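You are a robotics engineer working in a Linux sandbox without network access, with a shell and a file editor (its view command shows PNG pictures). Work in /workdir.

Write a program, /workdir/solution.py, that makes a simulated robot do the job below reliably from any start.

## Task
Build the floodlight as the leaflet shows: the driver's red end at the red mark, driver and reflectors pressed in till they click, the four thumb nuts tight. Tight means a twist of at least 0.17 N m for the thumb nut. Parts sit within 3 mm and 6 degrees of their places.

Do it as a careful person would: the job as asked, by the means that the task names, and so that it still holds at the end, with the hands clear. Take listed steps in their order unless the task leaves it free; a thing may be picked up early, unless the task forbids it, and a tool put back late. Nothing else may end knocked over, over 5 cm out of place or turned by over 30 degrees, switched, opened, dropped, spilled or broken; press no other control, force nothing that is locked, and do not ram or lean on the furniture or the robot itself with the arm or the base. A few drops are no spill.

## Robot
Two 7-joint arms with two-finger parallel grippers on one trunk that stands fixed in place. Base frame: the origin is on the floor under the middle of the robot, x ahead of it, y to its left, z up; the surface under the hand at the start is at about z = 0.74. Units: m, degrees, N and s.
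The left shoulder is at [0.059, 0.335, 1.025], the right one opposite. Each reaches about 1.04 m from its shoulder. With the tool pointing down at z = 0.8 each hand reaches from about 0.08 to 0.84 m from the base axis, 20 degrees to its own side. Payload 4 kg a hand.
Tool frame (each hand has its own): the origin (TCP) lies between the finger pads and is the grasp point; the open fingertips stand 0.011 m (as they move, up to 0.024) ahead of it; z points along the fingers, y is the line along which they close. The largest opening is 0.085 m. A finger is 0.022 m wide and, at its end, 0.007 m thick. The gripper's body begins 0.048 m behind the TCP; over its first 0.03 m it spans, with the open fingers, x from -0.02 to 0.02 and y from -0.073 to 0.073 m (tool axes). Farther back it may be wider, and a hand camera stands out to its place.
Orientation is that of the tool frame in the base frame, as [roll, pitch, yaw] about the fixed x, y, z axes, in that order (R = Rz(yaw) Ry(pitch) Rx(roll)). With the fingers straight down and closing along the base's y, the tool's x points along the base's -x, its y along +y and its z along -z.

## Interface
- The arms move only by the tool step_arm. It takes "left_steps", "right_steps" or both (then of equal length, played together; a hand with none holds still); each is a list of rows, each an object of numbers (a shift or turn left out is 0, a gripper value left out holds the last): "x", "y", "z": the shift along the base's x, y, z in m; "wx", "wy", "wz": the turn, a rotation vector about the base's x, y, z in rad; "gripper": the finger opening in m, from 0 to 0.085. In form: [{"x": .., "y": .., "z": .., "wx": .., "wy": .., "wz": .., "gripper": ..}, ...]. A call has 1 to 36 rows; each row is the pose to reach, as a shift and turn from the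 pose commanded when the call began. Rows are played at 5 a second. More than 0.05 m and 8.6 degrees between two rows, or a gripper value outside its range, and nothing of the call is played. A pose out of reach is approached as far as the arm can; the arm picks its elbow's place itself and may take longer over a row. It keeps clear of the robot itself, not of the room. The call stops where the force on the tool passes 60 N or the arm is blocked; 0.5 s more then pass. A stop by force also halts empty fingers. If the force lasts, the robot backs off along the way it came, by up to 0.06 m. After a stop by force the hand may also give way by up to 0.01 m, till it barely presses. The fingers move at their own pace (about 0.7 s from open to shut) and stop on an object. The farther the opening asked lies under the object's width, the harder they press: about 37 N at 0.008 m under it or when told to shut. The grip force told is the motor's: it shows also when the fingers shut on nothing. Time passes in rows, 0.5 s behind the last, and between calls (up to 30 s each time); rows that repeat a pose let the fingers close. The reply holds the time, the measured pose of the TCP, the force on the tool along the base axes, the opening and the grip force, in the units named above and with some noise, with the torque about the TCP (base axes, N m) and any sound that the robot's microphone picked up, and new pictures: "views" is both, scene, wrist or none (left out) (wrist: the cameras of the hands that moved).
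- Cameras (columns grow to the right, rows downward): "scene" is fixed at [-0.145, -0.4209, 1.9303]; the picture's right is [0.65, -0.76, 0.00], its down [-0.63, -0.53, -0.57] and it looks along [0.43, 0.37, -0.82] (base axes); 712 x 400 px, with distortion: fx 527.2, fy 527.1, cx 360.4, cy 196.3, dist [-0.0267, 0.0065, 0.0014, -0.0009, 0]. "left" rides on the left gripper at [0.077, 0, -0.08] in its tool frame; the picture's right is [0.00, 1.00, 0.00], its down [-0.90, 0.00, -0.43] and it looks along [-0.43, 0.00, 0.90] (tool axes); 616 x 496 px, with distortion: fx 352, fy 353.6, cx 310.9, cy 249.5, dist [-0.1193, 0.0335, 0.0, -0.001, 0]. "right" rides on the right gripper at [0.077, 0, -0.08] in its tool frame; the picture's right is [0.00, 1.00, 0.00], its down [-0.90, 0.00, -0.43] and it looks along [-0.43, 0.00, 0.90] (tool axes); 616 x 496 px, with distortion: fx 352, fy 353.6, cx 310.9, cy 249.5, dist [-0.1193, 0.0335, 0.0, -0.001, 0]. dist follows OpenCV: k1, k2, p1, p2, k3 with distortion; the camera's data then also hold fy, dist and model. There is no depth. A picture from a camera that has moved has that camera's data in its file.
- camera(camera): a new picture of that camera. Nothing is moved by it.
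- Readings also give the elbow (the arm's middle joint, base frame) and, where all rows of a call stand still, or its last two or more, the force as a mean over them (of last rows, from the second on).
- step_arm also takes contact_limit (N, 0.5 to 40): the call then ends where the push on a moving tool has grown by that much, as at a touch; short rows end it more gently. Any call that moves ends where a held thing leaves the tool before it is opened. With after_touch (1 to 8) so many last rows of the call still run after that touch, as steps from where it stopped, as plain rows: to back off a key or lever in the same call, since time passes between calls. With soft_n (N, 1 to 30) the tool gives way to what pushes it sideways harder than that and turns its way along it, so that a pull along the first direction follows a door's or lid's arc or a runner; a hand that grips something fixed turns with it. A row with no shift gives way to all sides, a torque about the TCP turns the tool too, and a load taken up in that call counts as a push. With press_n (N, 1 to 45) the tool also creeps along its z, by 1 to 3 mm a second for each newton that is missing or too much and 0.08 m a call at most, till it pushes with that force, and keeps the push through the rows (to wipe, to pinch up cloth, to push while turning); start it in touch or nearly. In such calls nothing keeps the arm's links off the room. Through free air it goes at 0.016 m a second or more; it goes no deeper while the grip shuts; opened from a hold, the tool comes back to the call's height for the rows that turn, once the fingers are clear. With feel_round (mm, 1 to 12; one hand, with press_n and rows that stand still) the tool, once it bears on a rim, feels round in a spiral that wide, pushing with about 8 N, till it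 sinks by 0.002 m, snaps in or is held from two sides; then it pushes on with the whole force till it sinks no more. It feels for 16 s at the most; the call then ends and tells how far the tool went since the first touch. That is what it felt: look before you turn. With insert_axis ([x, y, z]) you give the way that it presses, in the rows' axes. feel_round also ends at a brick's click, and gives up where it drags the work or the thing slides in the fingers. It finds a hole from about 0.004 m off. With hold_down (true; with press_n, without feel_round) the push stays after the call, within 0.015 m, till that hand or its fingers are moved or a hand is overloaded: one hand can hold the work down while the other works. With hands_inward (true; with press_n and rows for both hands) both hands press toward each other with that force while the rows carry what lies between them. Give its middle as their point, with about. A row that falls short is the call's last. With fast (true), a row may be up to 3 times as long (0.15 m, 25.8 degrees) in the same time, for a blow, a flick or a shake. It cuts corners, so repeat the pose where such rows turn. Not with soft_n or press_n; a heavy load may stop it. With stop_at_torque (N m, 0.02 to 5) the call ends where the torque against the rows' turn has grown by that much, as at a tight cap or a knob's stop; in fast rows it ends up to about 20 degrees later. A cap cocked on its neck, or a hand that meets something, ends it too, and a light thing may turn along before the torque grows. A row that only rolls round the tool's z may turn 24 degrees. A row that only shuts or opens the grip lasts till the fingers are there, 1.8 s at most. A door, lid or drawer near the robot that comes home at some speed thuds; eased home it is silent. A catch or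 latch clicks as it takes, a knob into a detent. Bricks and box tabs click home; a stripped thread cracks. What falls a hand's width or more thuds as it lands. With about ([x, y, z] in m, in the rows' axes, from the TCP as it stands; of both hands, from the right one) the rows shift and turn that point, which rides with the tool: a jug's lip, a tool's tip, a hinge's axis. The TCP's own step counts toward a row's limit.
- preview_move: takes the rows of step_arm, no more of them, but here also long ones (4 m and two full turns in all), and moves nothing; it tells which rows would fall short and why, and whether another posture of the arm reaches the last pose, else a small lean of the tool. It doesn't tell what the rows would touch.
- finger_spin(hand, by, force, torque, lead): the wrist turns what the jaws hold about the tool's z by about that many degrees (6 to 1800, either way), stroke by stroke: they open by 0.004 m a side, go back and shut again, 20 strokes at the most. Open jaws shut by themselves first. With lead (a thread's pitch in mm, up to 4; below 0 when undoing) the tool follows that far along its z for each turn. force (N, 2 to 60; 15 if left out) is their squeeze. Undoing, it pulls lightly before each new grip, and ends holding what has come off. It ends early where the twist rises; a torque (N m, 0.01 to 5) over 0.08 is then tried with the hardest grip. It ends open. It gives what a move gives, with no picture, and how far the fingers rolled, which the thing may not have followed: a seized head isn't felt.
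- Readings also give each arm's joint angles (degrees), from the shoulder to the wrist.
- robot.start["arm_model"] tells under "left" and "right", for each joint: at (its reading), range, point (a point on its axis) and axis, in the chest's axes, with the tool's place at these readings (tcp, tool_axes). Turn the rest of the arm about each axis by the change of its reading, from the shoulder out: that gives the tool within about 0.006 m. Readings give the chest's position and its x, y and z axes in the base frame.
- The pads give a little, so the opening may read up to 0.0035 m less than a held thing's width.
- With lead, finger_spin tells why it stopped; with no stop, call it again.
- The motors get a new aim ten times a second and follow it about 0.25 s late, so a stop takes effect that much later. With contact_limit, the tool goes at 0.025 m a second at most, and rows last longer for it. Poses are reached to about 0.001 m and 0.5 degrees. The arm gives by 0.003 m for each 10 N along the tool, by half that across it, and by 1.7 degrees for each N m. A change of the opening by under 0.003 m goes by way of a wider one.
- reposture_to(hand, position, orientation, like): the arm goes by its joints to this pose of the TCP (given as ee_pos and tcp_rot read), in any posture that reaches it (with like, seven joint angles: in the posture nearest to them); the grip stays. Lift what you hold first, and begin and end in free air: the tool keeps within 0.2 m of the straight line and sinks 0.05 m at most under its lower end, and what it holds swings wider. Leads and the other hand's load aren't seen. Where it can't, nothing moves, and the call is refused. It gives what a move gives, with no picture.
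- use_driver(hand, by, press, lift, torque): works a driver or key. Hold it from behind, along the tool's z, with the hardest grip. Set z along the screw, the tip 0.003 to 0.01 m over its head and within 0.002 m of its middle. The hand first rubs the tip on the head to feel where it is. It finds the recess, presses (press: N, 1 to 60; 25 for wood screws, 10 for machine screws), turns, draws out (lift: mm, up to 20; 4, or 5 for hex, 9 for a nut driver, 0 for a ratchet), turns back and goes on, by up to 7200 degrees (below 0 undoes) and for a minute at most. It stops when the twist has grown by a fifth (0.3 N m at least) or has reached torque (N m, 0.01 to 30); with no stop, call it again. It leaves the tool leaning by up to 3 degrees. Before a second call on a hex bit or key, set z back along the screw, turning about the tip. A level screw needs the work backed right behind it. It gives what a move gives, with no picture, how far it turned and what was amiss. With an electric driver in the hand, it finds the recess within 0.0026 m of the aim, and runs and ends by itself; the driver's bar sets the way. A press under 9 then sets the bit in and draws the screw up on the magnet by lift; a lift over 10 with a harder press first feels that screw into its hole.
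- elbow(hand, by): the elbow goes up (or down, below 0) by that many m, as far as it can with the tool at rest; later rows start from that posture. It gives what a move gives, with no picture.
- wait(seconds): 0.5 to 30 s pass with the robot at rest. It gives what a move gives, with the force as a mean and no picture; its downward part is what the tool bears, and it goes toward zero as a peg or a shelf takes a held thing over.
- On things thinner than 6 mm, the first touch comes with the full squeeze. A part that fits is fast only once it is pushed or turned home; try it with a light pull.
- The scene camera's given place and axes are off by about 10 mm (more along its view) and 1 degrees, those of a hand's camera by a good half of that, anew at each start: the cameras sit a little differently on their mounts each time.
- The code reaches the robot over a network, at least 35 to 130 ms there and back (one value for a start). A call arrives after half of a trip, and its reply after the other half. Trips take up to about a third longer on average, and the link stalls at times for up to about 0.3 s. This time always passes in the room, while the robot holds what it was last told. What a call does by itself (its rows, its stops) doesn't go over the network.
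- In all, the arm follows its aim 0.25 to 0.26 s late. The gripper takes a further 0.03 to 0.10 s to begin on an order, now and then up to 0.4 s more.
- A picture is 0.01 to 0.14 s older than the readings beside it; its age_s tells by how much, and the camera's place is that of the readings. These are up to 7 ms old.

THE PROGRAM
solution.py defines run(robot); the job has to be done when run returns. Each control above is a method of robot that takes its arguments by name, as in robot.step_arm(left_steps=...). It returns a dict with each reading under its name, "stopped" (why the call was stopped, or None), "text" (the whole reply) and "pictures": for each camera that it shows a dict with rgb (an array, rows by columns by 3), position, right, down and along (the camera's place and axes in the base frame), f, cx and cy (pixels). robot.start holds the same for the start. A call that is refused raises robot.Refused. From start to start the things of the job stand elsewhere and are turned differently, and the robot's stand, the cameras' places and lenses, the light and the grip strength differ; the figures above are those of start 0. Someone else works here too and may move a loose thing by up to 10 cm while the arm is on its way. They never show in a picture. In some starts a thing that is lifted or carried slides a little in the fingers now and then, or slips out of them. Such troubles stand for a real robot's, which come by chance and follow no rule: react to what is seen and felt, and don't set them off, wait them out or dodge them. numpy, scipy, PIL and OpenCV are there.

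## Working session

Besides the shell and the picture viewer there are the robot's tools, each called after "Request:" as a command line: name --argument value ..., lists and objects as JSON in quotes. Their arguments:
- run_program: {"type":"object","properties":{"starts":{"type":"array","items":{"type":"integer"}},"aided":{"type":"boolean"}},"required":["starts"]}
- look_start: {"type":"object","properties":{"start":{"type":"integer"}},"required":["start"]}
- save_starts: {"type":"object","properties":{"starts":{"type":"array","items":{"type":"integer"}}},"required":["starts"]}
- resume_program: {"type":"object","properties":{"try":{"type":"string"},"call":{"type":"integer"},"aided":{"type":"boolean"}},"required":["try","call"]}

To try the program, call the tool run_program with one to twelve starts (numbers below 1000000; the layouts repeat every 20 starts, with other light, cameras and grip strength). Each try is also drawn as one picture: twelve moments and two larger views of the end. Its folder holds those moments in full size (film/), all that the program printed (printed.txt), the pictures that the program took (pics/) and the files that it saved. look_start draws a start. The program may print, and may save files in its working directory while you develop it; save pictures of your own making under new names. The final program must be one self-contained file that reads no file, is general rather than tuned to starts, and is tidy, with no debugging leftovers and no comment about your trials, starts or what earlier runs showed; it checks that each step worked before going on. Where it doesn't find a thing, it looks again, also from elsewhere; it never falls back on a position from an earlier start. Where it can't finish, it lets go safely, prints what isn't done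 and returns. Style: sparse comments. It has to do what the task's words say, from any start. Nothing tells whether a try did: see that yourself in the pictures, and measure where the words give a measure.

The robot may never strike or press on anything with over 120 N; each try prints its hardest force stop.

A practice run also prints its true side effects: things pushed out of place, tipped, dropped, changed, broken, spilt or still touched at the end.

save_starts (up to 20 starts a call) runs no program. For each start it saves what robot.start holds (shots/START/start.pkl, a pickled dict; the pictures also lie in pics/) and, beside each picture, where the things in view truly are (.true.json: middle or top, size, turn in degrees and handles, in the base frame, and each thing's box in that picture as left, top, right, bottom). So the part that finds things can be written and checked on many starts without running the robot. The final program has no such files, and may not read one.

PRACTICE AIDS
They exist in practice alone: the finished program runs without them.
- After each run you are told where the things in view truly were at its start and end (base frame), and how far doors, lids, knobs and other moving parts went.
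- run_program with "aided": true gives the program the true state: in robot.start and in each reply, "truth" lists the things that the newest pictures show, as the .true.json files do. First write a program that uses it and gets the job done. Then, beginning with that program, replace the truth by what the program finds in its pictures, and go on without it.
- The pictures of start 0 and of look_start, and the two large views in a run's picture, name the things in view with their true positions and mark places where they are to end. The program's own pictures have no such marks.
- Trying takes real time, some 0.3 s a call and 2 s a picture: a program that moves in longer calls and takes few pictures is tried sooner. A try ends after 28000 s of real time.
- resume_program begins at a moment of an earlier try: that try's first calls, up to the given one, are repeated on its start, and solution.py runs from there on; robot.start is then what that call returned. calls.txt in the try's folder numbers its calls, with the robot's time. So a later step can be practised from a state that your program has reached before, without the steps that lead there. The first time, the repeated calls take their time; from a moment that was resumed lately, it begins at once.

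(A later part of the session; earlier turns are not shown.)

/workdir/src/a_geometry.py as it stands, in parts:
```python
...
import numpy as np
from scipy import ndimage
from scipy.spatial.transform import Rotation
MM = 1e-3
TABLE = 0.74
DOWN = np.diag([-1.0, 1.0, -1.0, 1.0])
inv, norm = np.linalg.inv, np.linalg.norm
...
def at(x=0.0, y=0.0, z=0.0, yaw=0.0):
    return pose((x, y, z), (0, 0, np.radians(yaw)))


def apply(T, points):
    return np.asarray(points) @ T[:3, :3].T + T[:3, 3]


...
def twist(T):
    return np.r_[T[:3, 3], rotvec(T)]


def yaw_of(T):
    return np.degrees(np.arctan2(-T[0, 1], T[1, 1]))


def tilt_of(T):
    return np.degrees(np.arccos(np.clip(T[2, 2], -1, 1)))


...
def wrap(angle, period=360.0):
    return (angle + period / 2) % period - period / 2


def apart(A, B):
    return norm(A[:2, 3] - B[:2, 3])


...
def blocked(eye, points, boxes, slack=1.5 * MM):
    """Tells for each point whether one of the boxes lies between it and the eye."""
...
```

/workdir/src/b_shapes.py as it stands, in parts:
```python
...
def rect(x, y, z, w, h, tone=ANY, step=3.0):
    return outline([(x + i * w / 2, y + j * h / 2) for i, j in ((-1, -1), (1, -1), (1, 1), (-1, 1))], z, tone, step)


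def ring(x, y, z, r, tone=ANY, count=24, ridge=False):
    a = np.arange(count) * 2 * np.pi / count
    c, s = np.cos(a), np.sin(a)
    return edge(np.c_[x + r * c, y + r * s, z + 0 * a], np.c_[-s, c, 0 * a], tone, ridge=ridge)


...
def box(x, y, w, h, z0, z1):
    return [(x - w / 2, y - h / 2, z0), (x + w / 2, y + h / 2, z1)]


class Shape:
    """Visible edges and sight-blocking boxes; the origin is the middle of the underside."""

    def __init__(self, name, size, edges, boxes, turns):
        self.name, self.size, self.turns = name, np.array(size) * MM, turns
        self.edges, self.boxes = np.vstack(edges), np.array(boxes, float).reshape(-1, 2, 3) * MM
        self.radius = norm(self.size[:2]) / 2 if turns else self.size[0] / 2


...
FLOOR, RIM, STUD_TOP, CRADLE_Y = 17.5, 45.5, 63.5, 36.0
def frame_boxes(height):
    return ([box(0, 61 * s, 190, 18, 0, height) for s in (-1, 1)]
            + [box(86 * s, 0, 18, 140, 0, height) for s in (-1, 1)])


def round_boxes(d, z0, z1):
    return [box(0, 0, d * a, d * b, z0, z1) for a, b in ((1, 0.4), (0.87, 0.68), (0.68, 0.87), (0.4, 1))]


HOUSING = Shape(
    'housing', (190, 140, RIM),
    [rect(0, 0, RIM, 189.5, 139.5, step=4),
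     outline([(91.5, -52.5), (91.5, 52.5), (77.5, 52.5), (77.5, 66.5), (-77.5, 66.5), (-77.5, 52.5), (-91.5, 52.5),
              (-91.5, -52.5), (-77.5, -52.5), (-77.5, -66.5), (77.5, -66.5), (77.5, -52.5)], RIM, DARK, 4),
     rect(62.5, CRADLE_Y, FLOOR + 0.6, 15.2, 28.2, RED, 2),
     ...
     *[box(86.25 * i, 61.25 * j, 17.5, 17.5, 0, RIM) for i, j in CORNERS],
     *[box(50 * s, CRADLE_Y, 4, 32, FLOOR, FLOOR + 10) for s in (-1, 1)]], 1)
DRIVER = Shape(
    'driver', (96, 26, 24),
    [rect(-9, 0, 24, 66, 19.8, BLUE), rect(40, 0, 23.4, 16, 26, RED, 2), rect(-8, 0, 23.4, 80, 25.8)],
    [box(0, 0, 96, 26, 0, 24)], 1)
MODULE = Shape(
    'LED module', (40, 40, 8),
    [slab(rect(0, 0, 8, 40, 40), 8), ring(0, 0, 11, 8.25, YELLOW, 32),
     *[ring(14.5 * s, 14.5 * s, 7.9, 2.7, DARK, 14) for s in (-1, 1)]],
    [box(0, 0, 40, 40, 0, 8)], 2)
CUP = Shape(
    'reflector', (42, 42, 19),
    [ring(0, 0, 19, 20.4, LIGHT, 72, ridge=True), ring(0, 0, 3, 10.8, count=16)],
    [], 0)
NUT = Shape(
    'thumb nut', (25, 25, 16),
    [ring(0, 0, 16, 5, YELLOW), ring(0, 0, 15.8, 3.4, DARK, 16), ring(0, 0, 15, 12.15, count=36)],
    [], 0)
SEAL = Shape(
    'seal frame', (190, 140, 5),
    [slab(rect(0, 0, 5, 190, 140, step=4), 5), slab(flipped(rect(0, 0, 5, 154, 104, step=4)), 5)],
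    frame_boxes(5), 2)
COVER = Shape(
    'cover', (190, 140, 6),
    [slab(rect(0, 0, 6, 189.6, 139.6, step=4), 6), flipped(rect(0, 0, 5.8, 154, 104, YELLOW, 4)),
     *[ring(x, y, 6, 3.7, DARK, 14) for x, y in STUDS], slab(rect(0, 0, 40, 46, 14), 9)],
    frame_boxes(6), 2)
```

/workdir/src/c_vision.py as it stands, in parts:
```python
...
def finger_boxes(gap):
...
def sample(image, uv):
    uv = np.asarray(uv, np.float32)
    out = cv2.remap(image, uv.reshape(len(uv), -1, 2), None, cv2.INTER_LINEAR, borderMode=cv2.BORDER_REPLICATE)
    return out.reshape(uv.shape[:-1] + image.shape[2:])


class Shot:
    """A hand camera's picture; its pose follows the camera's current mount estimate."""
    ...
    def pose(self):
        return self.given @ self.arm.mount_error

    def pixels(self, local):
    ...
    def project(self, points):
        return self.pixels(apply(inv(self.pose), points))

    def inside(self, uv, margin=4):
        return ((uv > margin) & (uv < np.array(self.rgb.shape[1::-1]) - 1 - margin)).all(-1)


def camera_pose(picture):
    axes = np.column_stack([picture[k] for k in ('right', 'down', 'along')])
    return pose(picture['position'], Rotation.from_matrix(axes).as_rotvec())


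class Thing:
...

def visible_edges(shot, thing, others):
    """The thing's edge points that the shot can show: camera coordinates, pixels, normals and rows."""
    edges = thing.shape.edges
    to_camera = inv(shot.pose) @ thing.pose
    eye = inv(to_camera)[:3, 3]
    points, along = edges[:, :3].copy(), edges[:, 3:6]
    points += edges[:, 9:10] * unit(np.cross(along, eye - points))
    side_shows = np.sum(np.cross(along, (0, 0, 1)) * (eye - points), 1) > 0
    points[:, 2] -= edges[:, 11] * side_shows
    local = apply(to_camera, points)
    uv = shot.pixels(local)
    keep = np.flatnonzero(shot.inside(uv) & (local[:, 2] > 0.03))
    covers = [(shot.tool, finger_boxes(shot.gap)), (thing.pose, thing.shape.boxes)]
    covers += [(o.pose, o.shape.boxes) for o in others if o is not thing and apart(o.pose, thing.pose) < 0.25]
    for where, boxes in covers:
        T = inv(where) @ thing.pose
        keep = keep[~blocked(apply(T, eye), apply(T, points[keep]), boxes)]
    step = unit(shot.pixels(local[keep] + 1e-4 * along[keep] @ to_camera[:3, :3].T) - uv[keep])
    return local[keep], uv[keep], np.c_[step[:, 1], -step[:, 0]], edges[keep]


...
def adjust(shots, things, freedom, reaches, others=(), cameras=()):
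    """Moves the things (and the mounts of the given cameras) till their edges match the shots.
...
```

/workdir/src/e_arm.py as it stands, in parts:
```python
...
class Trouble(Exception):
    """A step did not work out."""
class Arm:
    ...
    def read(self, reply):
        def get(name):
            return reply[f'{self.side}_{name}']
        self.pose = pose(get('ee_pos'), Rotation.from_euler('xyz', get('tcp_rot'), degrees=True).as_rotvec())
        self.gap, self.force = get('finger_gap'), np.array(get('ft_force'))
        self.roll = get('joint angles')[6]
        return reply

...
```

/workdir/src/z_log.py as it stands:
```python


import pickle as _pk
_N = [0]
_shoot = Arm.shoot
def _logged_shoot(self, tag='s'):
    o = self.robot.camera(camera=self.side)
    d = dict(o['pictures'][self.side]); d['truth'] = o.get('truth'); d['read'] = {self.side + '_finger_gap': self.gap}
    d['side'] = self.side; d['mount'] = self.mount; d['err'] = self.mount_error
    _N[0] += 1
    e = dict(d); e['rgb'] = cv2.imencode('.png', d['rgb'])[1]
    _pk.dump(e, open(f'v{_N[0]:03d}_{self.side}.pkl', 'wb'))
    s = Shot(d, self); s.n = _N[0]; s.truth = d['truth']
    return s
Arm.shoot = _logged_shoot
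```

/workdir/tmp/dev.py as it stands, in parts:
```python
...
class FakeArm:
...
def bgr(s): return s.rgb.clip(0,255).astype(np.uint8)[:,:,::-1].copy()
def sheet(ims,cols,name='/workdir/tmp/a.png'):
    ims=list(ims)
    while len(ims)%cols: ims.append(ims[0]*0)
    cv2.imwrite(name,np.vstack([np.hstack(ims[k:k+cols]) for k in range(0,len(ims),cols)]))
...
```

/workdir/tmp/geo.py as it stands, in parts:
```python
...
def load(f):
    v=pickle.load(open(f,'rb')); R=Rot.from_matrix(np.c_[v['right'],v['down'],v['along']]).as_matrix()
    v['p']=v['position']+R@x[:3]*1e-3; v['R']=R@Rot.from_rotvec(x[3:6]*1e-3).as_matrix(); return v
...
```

```bash
cd /workdir; cat runs/005*/printed.txt; cat >> tmp/dev.py <<'E'
def load_run(d,sel=None):
    arms={}; S=[]
    for i,f in enumerate(sorted(glob.glob(f'/workdir/runs/{d}/v*pkl'))):
        if sel is not None and i+1 not in sel: continue
        e=pickle.load(open(f,'rb')); e['rgb']=cv2.imdecode(e['rgb'],1); a=arms.setdefault(e['side'],FakeArm(e['side'])); a.mount=e['mount']; a.mount_error=e['err']; a.gap=e['read'][a.side+'_finger_gap']
        s=Shot(e,a); s.truth=e['truth']; s.n=i+1; S.append(s)
    return S,arms
NAMES={'floodlight housing':HOUSING,'led module':MODULE,'seal frame':SEAL,'glazed cover':COVER,'led driver':DRIVER,'reflector cup':CUP,'thumb nut':NUT}
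def true_things(start):
    T={}
    import json
    for c in ('scene','left','right'):
        for t in json.load(open(f'/workdir/shots/{start%20}/pics/000_{c}.true.json'))['things']:
            if t['name'] in NAMES:
                th=Thing(NAMES[t['name']],at(*t['centre'],t['yaw'])@at(0,-.014*(t['name']=='floodlight housing'),-t['size'][2]/2)); th.tilt=t['tilt']; T[tuple(t['centre'])]=th
    return list(T.values())
E
cd tmp; python3 -c "
from dev import *
S,_=load_run('005_start7'); sheet([cv2.resize(bgr(s),None,fx=.42,fy=.42,interpolation=cv2.INTER_AREA) for s in S],6)"
```

```text
(no output)
```

View /workdir/tmp/a.png

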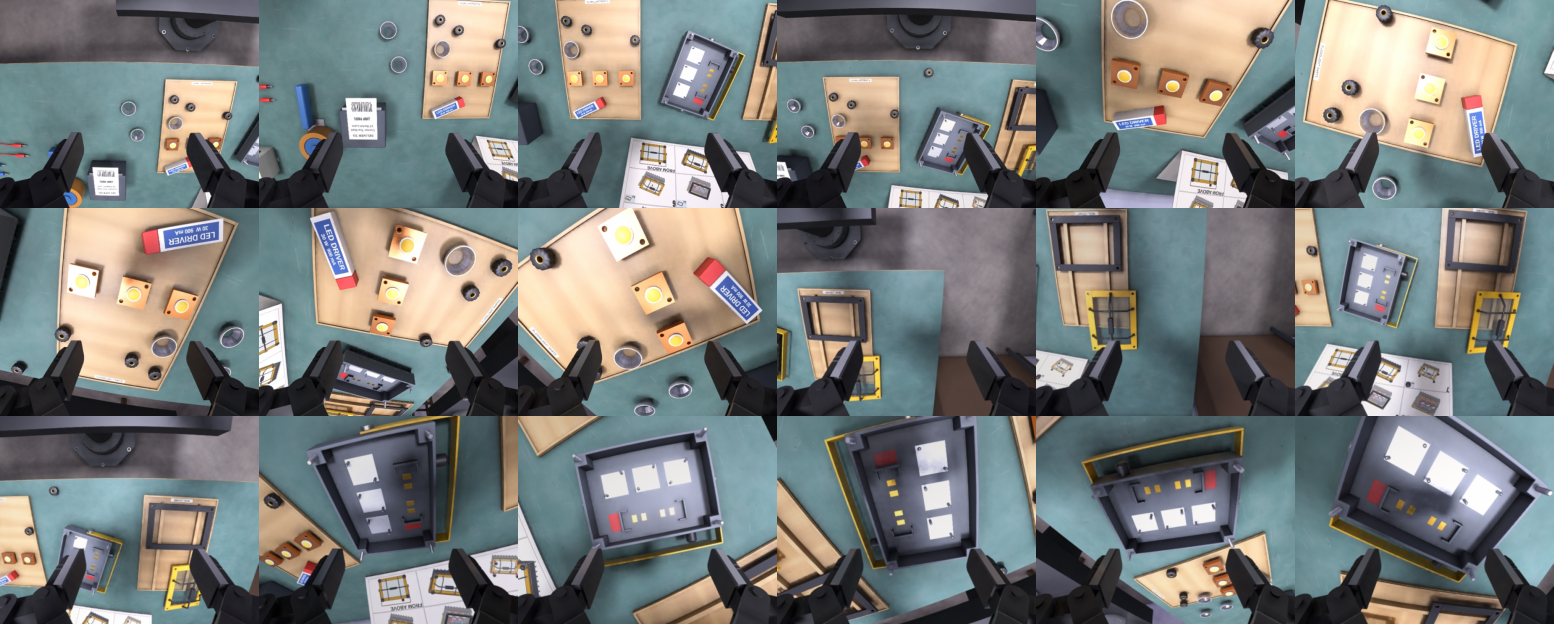

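```bash
cd /workdir; sed -i 's/^from scipy import ndimage$/from scipy import fft, ndimage, optimize/' src/a_geometry.py; python3 - <<'E'
s=open('src/b_shapes.py').read()
s=s.replace('''    """Visible edges and sight-blocking boxes; the origin is the middle of the underside."""

    def __init__(self, name, size, edges, boxes, turns):
        self.name, self.size, self.turns = name, np.array(size) * MM, turns
''','''    """Edges, sight-blocking boxes and colours of a part; the origin is the middle of its underside.

    turns: how many ways round it fits (0 if round). lies: its usual height over the table.
    """

    def __init__(self, name, size, edges, boxes, paint, turns, lies):
        self.name, self.size, self.turns, self.lies = name, np.array(size) * MM, turns, lies * MM
        self.paint = [(colour, rows[:, :3]) for colour, rows in paint]
''')
for a,b in (("for s in (-1, 1)]], 1)","for s in (-1, 1)]],\n    [('red', rect(63.5, CRADLE_Y, FLOOR, 7, 20)), ('grey', rect(0, 0, RIM, 180, 130, step=10))], 1, 0)"),
 ("[box(0, 0, 96, 26, 0, 24)], 1)","[box(0, 0, 96, 26, 0, 24)], [('blue', rect(-9, 0, 24, 61, 16)), ('red', rect(40, 0, 24, 8, 16))], 1, 4)"),
 ("[box(0, 0, 40, 40, 0, 8)], 2)","[box(0, 0, 40, 40, 0, 8)], [('yellow', ring(0, 0, 11, 5)), ('warm', ring(0, 0, 8, 15))], 2, 14)"),
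 ("count=16)],\n    [], 0)","count=16)],\n    round_boxes(38, 14, 18), [('grey', ring(0, 0, 17, 17))], 0, 3)"),
 ("count=36)],\n    [], 0)","count=36)],\n    round_boxes(23, 4, 14), [('brass', ring(0, 0, 16, 4.2)), ('dark', ring(0, 0, 16, 9.5))], 0, 3)"),
 ("frame_boxes(5), 2)","frame_boxes(5), [('dark', rect(0, 0, 5, 172, 122, step=8)), ('ground', rect(0, 0, 5, 130, 80, step=8))], 2, 18)"),
 ("frame_boxes(6), 2)","frame_boxes(6), [('yellow', rect(0, 0, 6, 172, 122, step=8))], 2, 16)")):
    assert a in s,a
    s=s.replace(a,b)
open('src/b_shapes.py','w').write(s)
s=open('src/c_vision.py').read()
s=s.replace('''

def camera_pose(''','''
    def plan(self, corner, cell, size, z):
        """The picture laid onto a level grid at height z (rows along x), and where that is valid."""
        grid = np.array([[0, cell, corner[0]], [cell, 0, corner[1]], [0, 0, z], [0, 0, 1]])
        K = np.array([[self.focal[0], 0, self.centre[0]], [0, self.focal[1], self.centre[1]], [0, 0, 1]])
        maps = cv2.initUndistortRectifyMap(K, self.dist, np.eye(3), inv(inv(self.pose)[:3] @ grid), size[::-1], cv2.CV_32FC1)
        clear = np.ones(self.rgb.shape[:2], np.uint8)
        for corners in finger_boxes(self.gap):
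            uv = self.project(apply(self.tool, list(itertools.product(*corners.T))))
            cv2.fillConvexPoly(clear, cv2.convexHull(uv.astype(np.int32)), 0)
        soft = cv2.GaussianBlur(self.rgb, (0, 0), 0.4 * cell * self.focal[0] / (self.pose[2, 3] - z))
        return cv2.remap(soft, *maps, cv2.INTER_LINEAR), cv2.remap(clear, *maps, cv2.INTER_NEAREST) > 0


def coloured(rgb, colour):
    r, g, b = np.moveaxis(rgb + 3, -1, 0)
    tests = {
        'red': lambda: (np.maximum(g, b) < 0.72 * r) & (abs(g - b) < 0.14 * r),
        'blue': lambda: (r < 0.75 * b) & (g < 0.86 * b),
        'yellow': lambda: (np.minimum(r, g) - b > 0.3 * np.maximum(r, g)) & (g > 0.68 * r),
        'brass': lambda: (b < 0.9 * g) & (r > 0.95 * g),
        'warm': lambda: (r > 1.02 * b) & (r >= 0.98 * g),
        'grey': lambda: (r > 0.86 * g) & (b > 0.87 * r),
        'dark': lambda: (r > 0.86 * g) & (b > 0.87 * r) & (g < 150),
        'green': lambda: (r < 0.86 * g) & (b < 1.25 * g),
        'wood': lambda: (b < 0.85 * r) & (g > 0.62 * r) & (b > 0.52 * g),
        'ground': lambda: coloured(rgb, 'green') | coloured(rgb, 'wood')}
    return tests[colour]()


def camera_pose(''')
s=s.replace('''    keep = np.flatnonzero(shot.inside(uv) & (local[:, 2] > 0.03))
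    covers = [(shot.tool, finger_boxes(shot.gap)), (thing.pose, thing.shape.boxes)]
    covers += [(o.pose, o.shape.boxes) for o in others if o is not thing and apart(o.pose, thing.pose) < 0.25]
    for where, boxes in covers:
        T = inv(where) @ thing.pose
        keep = keep[~blocked(apply(T, eye), apply(T, points[keep]), boxes)]
''','''    keep = in_sight(shot, thing, points, others)
''')
s=s.replace('''def visible_edges(''','''def in_sight(shot, thing, points, others):
    """Indices of those of the thing's points that nothing known hides in the shot."""
    world = apply(thing.pose, points)
    local = apply(inv(shot.pose), world)
    keep = np.flatnonzero(shot.inside(shot.pixels(local)) & (local[:, 2] > 0.03))
    covers = [(shot.tool, finger_boxes(shot.gap)), (thing.pose, thing.shape.boxes)]
    covers += [(o.pose, o.shape.boxes) for o in others
               if o is not thing and apart(o.pose, thing.pose) < o.shape.radius + thing.shape.radius + 0.05]
    for where, boxes in covers:
        if len(keep):
            T = inv(where)
            keep = keep[~blocked(apply(T, shot.pose[:3, 3]), apply(T, world[keep]), boxes)]
    return keep


def paint_match(shot, thing, others=()):
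    """The share of the thing's worst-matching colour that the shot shows where it should be."""
    shares = []
    for colour, points in thing.shape.paint:
        seen = points[in_sight(shot, thing, points, others)]
        if len(seen) > 3:
            shares.append(coloured(sample(shot.rgb, shot.project(apply(thing.pose, seen))), colour).mean())
    return min(shares, default=0.0)


def visible_edges(''')
open('src/c_vision.py','w').write(s)
E
cat > src/d_search.py <<'E'
# ---------------------------------------------------------------- finding things

def direction_field(plan, valid):
    """Edge directions as complex numbers of doubled angle and a length of at most 1."""
    slope = (cv2.Sobel(plan, cv2.CV_32F, 0, 1) + 1j * cv2.Sobel(plan, cv2.CV_32F, 1, 0)) / 8
    return (slope ** 2).sum(2) / ((abs(slope) ** 2).sum(2) + 40) * ndimage.binary_erosion(valid, iterations=2)


def scan(shots, shape, near=None, radius=0.02):
    """Slides the shape's outline and colours over each shot; gives (score, shot, pose), best first."""
    cell = float(np.clip(shape.radius / 25, 1.4 * MM, 3 * MM))
    half = np.full(2, radius + shape.radius + 0.01) if near is not None else np.array([0.27, 0.35])
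    size = tuple(fft.next_fast_len(int(2 * h / cell)) for h in half)
    base = TABLE + shape.lies if near is None else near[2, 3]
    flat = shape.edges[shape.edges[:, 5] == 0]
    high = flat[:, 2] > flat[:, 2].min() + 0.01
    layers = [(None, rows[:, :3], -(rows[:, 3] + 1j * rows[:, 4]) ** 2 / len(flat))
              for rows in (flat[high], flat[~high]) if len(rows) > len(flat) / 4]
    layers += [(colour, points, np.full(len(points), 0.4 / len(points) / len(shape.paint))) for colour, points in shape.paint]
    corners, spectra = [], []
    for shot in shots:
        eye, ahead = shot.pose[:3, 3], shot.pose[:3, :3] @ (0, -0.17, 1)
        middle = (eye + ahead * (base - eye[2]) / ahead[2]) if near is None else near[:3, 3]
        corners.append(middle[:2] - np.array(size) * cell / 2)
        plans = [shot.plan(corners[-1], cell, size, base + points[:, 2].mean()) for _, points, _ in layers]
        spectra.append([fft.fft2((coloured(plan, colour) & valid if colour else direction_field(plan, valid)).astype(np.complex64))
                        for (plan, valid), (colour, _, _) in zip(plans, layers)])
    best, best_yaw = np.zeros((2, len(shots), *size), np.float32)
    for yaw in np.arange(0, 360 / shape.turns, np.degrees(2.6 * cell / shape.radius)) if shape.turns else [0]:
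        kernels = []
        for colour, points, values in layers:
            kernel = np.zeros(size, np.complex64)
            cells = np.round(apply(at(yaw=yaw), points)[:, :2] / cell).astype(int)
            np.add.at(kernel, tuple(cells.T), values * (1 if colour else np.exp(2j * np.radians(yaw))))
            kernels.append(fft.fft2(kernel).conj())
        for k, spectrum in enumerate(spectra):
            score = fft.ifft2(sum(s * kernel for s, kernel in zip(spectrum, kernels))).real
            best_yaw[k][score > best[k]] = yaw
            best[k] = np.maximum(best[k], score)
    hits = []
    for shot, corner, score, yaws in zip(shots, corners, best, best_yaw):
        peaks = (score == ndimage.maximum_filter(score, int(shape.radius / cell))) & (score > 0.4)
        for i, j in np.argwhere(peaks):
            where = at(*(corner + cell * np.array([i, j])), base, float(yaws[i, j]))
            if near is None or apart(where, near) < radius:
                hits.append((float(score[i, j]), shot, where))
    return sorted(hits, key=lambda hit: -hit[0])


def find(shots, shape, count, others=(), near=None, radius=0.02):
    """Up to count things of this shape that are not among the others already."""
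    found, tried = [], []
    for score, shot, where in scan(shots, shape, near, radius):
        taken = found + [o for o in others if o.shape is shape]
        if any(apart(where, t.pose) < 0.7 * shape.size[1] for t in taken) or sum(apart(where, T) < 0.01 for T in tried) > 2:
            continue
        tried.append(where)
        thing = Thing(shape, where)
        lean = 6 if shape in (COVER, SEAL) else 1
        (share, points), = adjust([shot], [thing], (5, 5, 3, lean, lean, 6), (6, 4, 3, 2, 1)[2 * (lean == 1):], others)
        if share > 0.5 and points > 0.25 * len(shape.edges) and paint_match(shot, thing, others) > 0.4:
            adjust([s for s in shots if s.arm is shot.arm], [thing], (3, 3, 4, lean, lean, 3), (3, 2, 1), others)
            found.append(thing)
        LOG('   cand', shape.name, round(score, 2), shot.n, thing.pose[:3, 3].round(3), round(share, 2), points, round(paint_match(shot, thing, others), 2), thing in found)
        if len(found) == count or len(tried) > 6 * count + 6:
            break
    return found


def calibrate(arm, shots, anchors, things):
    """Finds how the hand camera really sits, from shots of the same things from all sides."""
    sightings = []
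    for k, anchor in enumerate(anchors):
        marks = anchor.shape.edges[::len(anchor.shape.edges) // 6, :3]
        for shot in shots:
            for seen in find([shot], anchor.shape, 1, near=anchor.pose, radius=0.03):
                turn = yaw_of(anchor.pose) - yaw_of(seen.pose)
                same_way = at(yaw=turn - wrap(turn, 360 / anchor.shape.turns))
                sightings.append((k, marks, shot, shot.project(apply(seen.pose @ same_way, marks))))
    if len({id(s[2]) for s in sightings}) < 4:
        raise Trouble(f'too few views to calibrate the {arm.side} camera')
    scale = np.tile(np.repeat([6 * MM, 0.012], 3), len(anchors) + 1)

    def corrections(x):
        return [pose(s[:3], s[3:]) for s in (x * scale).reshape(-1, 6)]

    def misses(x):
        *shifts, error = corrections(x)
        return np.concatenate([x] + [(s.pixels(apply(inv(s.given @ error) @ anchors[k].pose @ shifts[k], marks)) - uv).ravel()
                                     for k, marks, s, uv in sightings])

    *shifts, arm.mount_error = corrections(optimize.least_squares(misses, 0 * scale, loss='soft_l1').x)
    for anchor, shift in zip(anchors, shifts):
        anchor.pose = anchor.pose @ shift
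    LOG('init', arm.side, len(sightings), twist(arm.mount_error) * 1000)
    adjust(shots, anchors, (5, 5, 5, 0.3, 0.3, 3), (2, 1, 1), things, [arm])
    LOG('fine', arm.side, len(sightings), twist(arm.mount_error) * 1000)


E
cd tmp; cat > t1.py <<'E'
from dev import *
import dev,time
dev.LOG=lambda *a: print(*a) if a[0]!='   cand' or (VERB and not a[-1]) else 0
for st in map(int,sys.argv[1:]):
    S,arms=load_run(f'005_start{st}'); T=true_things(st); VERB=0; t0=time.time()
    for side,sh,n in (('right',MODULE,3),('left',HOUSING,1)):
        Z=[s for s in S if s.arm.side==side]; A=find(Z[:4],sh,n); calibrate(arms[side],Z,A,A)
    t1=time.time(); VERB=1; W=[]
    for sh,n in ((HOUSING,1),(COVER,1),(SEAL,1),(DRIVER,1),(MODULE,3),(CUP,3),(NUT,4)):
        F=find(S[:4]+S[9:13],sh,n,W); W+=F; out=[]
        for f in F:
            t=min((t for t in T if t.shape is sh),key=lambda t:apart(t.pose,f.pose))
            out.append(f'{((f.pose-t.pose)[:3,3]*1000).round(1)} {wrap(yaw_of(f.pose)-yaw_of(t.pose),360/sh.turns) if sh.turns else 0:.1f} t{tilt_of(f.pose):.0f}/{t.tilt}')
        print(st,sh.name,len(F),'|'.join(out))
    print('time',t1-t0,time.time()-t1)
E
python3 t1.py 7 8
```

```text
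init right 23 [-4.71  0.79 -2.09 -2.77  5.3  -7.44]
fine right 23 [-4.82  0.6  -2.2  -3.54  5.83 -7.23]
init left 7 [-5.99  1.23 -1.28  0.61 -0.83 -3.25]
fine left 7 [-6.08  1.48 -1.34  1.53 -0.21 -4.82]
7 housing 1 [-0.6  0.9  0.3] 0.4 t0/0
7 cover 1 [ -1.2 -10.   -0.9] 1.8 t3/10
7 seal frame 1 [-0.9 -1.   2.4] -0.1 t2/0
7 driver 1 [0.3 1.  0.5] 0.3 t1/0
7 LED module 3 [-0.3  1.1  0.4] -0.3 t0/0|[0.  0.8 0.1] 0.2 t0/0|[0.  1.  0.3] -0.1 t0/0
7 reflector 3 [0.1 0.4 0.4] 0.0 t0/0|[0.  0.5 0.3] 0.0 t0/0|[0.2 1.  0.7] 0.0 t1/0
7 thumb nut 4 [-0.1  1.  -0.2] 0.0 t0/0|[-0.1  1.  -0.2] 0.0 t0/0|[-0.   0.4 -0. ] 0.0 t0/0|[-0.8 -0.1  5.6] 0.0 t0/0
time 4.304171323776245 5.795218229293823
init right 27 [ 2.38  1.92 -2.3  -3.95 -2.12 -4.04]
fine right 27 [ 2.42  2.16 -2.74 -3.64 -2.27 -4.22]
init left 4 [ -2.32  -5.37  -5.81  12.87  -7.92 -10.51]
fine left 4 [ -3.61  -5.3   -7.5   10.81  -5.59 -11.79]
8 housing 1 [-0.   0.9 -0.1] 0.4 t0/0
8 cover 1 [-0.1 -0.7  0.4] 0.1 t1/0
8 seal frame 1 [-0.9  0.   2.2] 0.2 t3/0
8 driver 1 [0.2 0.6 0.4] -0.3 t1/0
8 LED module 3 [-0.1  0.7  0.6] 0.1 t1/0|[-0.   1.1  0.7] -0.0 t0/0|[-0.   1.1  0.9] -0.1 t1/0
8 reflector 3 [0.3 0.6 1.1] 0.0 t0/0|[-0.3  1.1  0.7] 0.0 t0/0|[-0.2  1.4  0.9] 0.0 t0/0
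8 thumb nut 4 [0.1 1.  0. ] 0.0 t0/0|[0.5 1.3 0.8] 0.0 t0/0|[-0.1  1.3 -0.4] 0.0 t0/0|[-2.   0.3  0. ] 0.0 t1/20
time 4.375951766967773 5.652747392654419
```

```bash
cd /workdir/tmp; sed -i 's/VERB=0; t0/VERB=1; t0/' t1.py; python3 t1.py 8 1 5 9 16 | grep -v -E "driver 1|module 3|^time|^init"
```

```text
fine right 27 [ 2.42  2.16 -2.74 -3.64 -2.27 -4.22]
   cand housing 0.98 14 [0.34 0.02 0.73] 0.29 186 1.0 False
   cand housing 1.08 16 [0.32 0.03 0.74] 0.44 278 1.0 False
   cand housing 1.07 17 [0.32 0.01 0.73] 0.47 303 1.0 False
fine left 4 [ -3.61  -5.3   -7.5   10.81  -5.59 -11.79]
8 housing 1 [-0.   0.9 -0.1] 0.4 t0/0
8 cover 1 [-0.1 -0.7  0.4] 0.1 t1/0
8 seal frame 1 [-0.9  0.   2.2] 0.2 t3/0
8 reflector 3 [0.3 0.6 1.1] 0.0 t0/0|[-0.3  1.1  0.7] 0.0 t0/0|[-0.2  1.4  0.9] 0.0 t0/0
8 thumb nut 4 [0.1 1.  0. ] 0.0 t0/0|[0.5 1.3 0.8] 0.0 t0/0|[-0.1  1.3 -0.4] 0.0 t0/0|[-2.   0.3  0. ] 0.0 t1/20
   cand LED module 0.98 4 [ 0.45 -0.05  0.74] 0.78 87 0.29 False
   cand LED module 0.47 4 [ 0.44 -0.08  0.75] 0.28 31 0.0 False
   cand LED module 0.99 6 [ 0.44 -0.04  0.74] 0.88 99 0.38 False
   cand LED module 0.4 6 [ 0.47 -0.04  0.74] 0.14 16 0.0 False
   cand LED module 0.79 7 [ 0.44 -0.04  0.74] 0.75 84 0.0 False
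   cand LED module 0.45 7 [ 0.45 -0.08  0.74] 0.25 28 0.0 False
   cand LED module 0.99 8 [ 0.44 -0.11  0.74] 0.9 101 0.38 False
   cand LED module 1.09 8 [ 0.44 -0.18  0.74] 0.87 97 0.29 False
fine right 21 [  2.95   1.85 -13.82  -0.7    3.83  -0.3 ]
fine left 8 [ 1.93  5.69 10.86  1.84 -2.37  1.19]
1 housing 1 [-0.6 -0.5 -0.7] 0.3 t0/0
1 cover 1 [ 0.8 -0.2  0.7] -0.3 t0/0
1 seal frame 1 [0.3 0.5 0.1] -0.4 t0/0
1 reflector 3 [0.7 0.3 0.4] 0.0 t1/0|[ 0.2 -0.3  0.1] 0.0 t0/0|[ 0.3 -0.3 -0.6] 0.0 t0/0
1 thumb nut 4 [-0.8 -1.7  3.4] 0.0 t0/0|[-0.5 -0.6 -0.2] 0.0 t0/0|[-0.3 -0.2 -1.3] 0.0 t1/0|[-0.2 -0.5 -0.5] 0.0 t1/0
   cand LED module 0.91 7 [0.5  0.01 0.75] 0.96 108 0.0 False
   cand LED module 0.79 9 [0.49 0.01 0.75] 1.0 85 0.33 False
fine right 23 [ 2.64  5.4  -3.36 -8.46 -6.32  1.83]
   cand housing 1.09 17 [0.49 0.19 0.74] 0.39 245 1.0 False
fine left 8 [ 1.64 -5.81 -7.93  8.78  0.86  4.23]
5 housing 1 [-0.2  0.4 -0.7] 0.1 t0/0
5 cover 1 [-0.2 -2.   0.7] 0.5 t7/7
5 seal frame 1 [ 0.4  0.4 -0.2] 0.5 t0/0
5 reflector 3 [-0.  -1.3  0.6] 0.0 t0/0|[ 0.4  0.7 -0.3] 0.0 t0/0|[ 1.  -0.9  0.5] 0.0 t1/0
5 thumb nut 4 [ 0.2 -0.9 -0.1] 0.0 t0/0|[-0.3 -0.9  0.9] 0.0 t0/0|[-0.1  0.1 -1.9] 0.0 t0/0|[ 0.3 -1.  -0.2] 0.0 t0/0
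   cand LED module 0.96 7 [ 0.54 -0.15  0.74] 0.8 90 0.0 False
   cand LED module 0.42 7 [ 0.57 -0.15  0.75] 0.21 24 0.0 False
fine right 23 [ 0.02 -3.58 -9.34 -3.54 -6.5  -3.39]
   cand housing 1.01 18 [0.56 0.04 0.74] 0.44 260 1.0 False
fine left 6 [-2.51  0.9   3.68  0.46 -2.05 -1.14]
9 housing 1 [-0.2 -0.3 -0.1] -0.2 t0/0
9 cover 1 [-3.5  0.7  1.6] -0.4 t8/11
9 seal frame 1 [-0.7 -0.5  0.9] 0.0 t1/0
9 reflector 3 [ 0.4 -0.1  0.2] 0.0 t0/0|[-0.  -0.4  0.3] 0.0 t0/0|[ 0.6 -0.2  0.6] 0.0 t0/0
9 thumb nut 4 [ 0.1  0.3 -0.2] 0.0 t0/0|[-0.   0.6 -0.7] 0.0 t1/0|[-0.  -0.1 -0.2] 0.0 t1/0|[-2.  -0.5  0.4] 0.0 t0/18
   cand LED module 1.02 8 [ 0.43 -0.13  0.75] 0.87 97 0.29 False
   cand LED module 0.53 8 [ 0.43 -0.1   0.75] 0.4 45 0.0 False
   cand LED module 1.18 3 [ 0.43 -0.06  0.76] 1.0 112 0.33 False
   cand LED module 0.8 7 [ 0.44 -0.06  0.76] 0.88 98 0.0 False
fine right 23 [ 0.93  1.32  4.91  3.1  -8.12  6.15]
   cand housing 1.04 15 [0.35 0.16 0.74] 0.95 587 0.4 False
fine left 6 [-0.82 -0.33  5.04 -1.48 -1.96 -5.84]
16 housing 1 [-0.4  0.5 -0.8] -0.2 t0/0
16 cover 1 [-0.5  0.7  0.3] -0.4 t0/0
16 seal frame 1 [-0.4  0.4 -0.5] -0.4 t0/0
   cand LED module 1.19 3 [ 0.43 -0.06  0.75] 1.0 112 0.33 False
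16 reflector 3 [ 0.4 -1.5  1.1] 0.0 t0/0|[-0.  -0.4  0.2] 0.0 t0/0|[-0.6 -0.7  0.7] 0.0 t1/0
16 thumb nut 4 [ 0.2 -0.9  0. ] 0.0 t0/0|[ 0.3 -0.3 -0. ] 0.0 t0/0|[ 0.4 -1.1 -0.2] 0.0 t1/0|[-0.4 -0.7 -0.9] 0.0 t1/0
```

```bash
cd /workdir; cd tmp; python3 -c "
from dev import *
ims=[]
for st in (2,12,13,11,15,17):
    s=pickle.load(open(f'../shots/{st}/start.pkl','rb')); sh=Shot(s['pictures']['scene'],FakeArm()); side='right' if sh.pose[1,3]<0 else 'left'
    T=at(*s[side+'_ee_pos'])@DOWN; c=sh.project(apply(T,[0,0,-.07])); z=2.2; im=cv2.resize((255*(bgr(sh)/255.)**.7).astype(np.uint8),None,fx=z,fy=z,interpolation=cv2.INTER_CUBIC)
    for x in np.arange(-.1,.11,.05):
        for zz in np.arange(0,-.21,-.05): cv2.circle(im,tuple((sh.project(apply(T,[x,0,zz]))*z).astype(int)),2,(0,0,255) if x<=0 else (0,255,255),-1)
    ims.append(cv2.getRectSubPix(im,(500,420),tuple(c*z)))
sheet(ims,3)"
```

```text
(no output)
```

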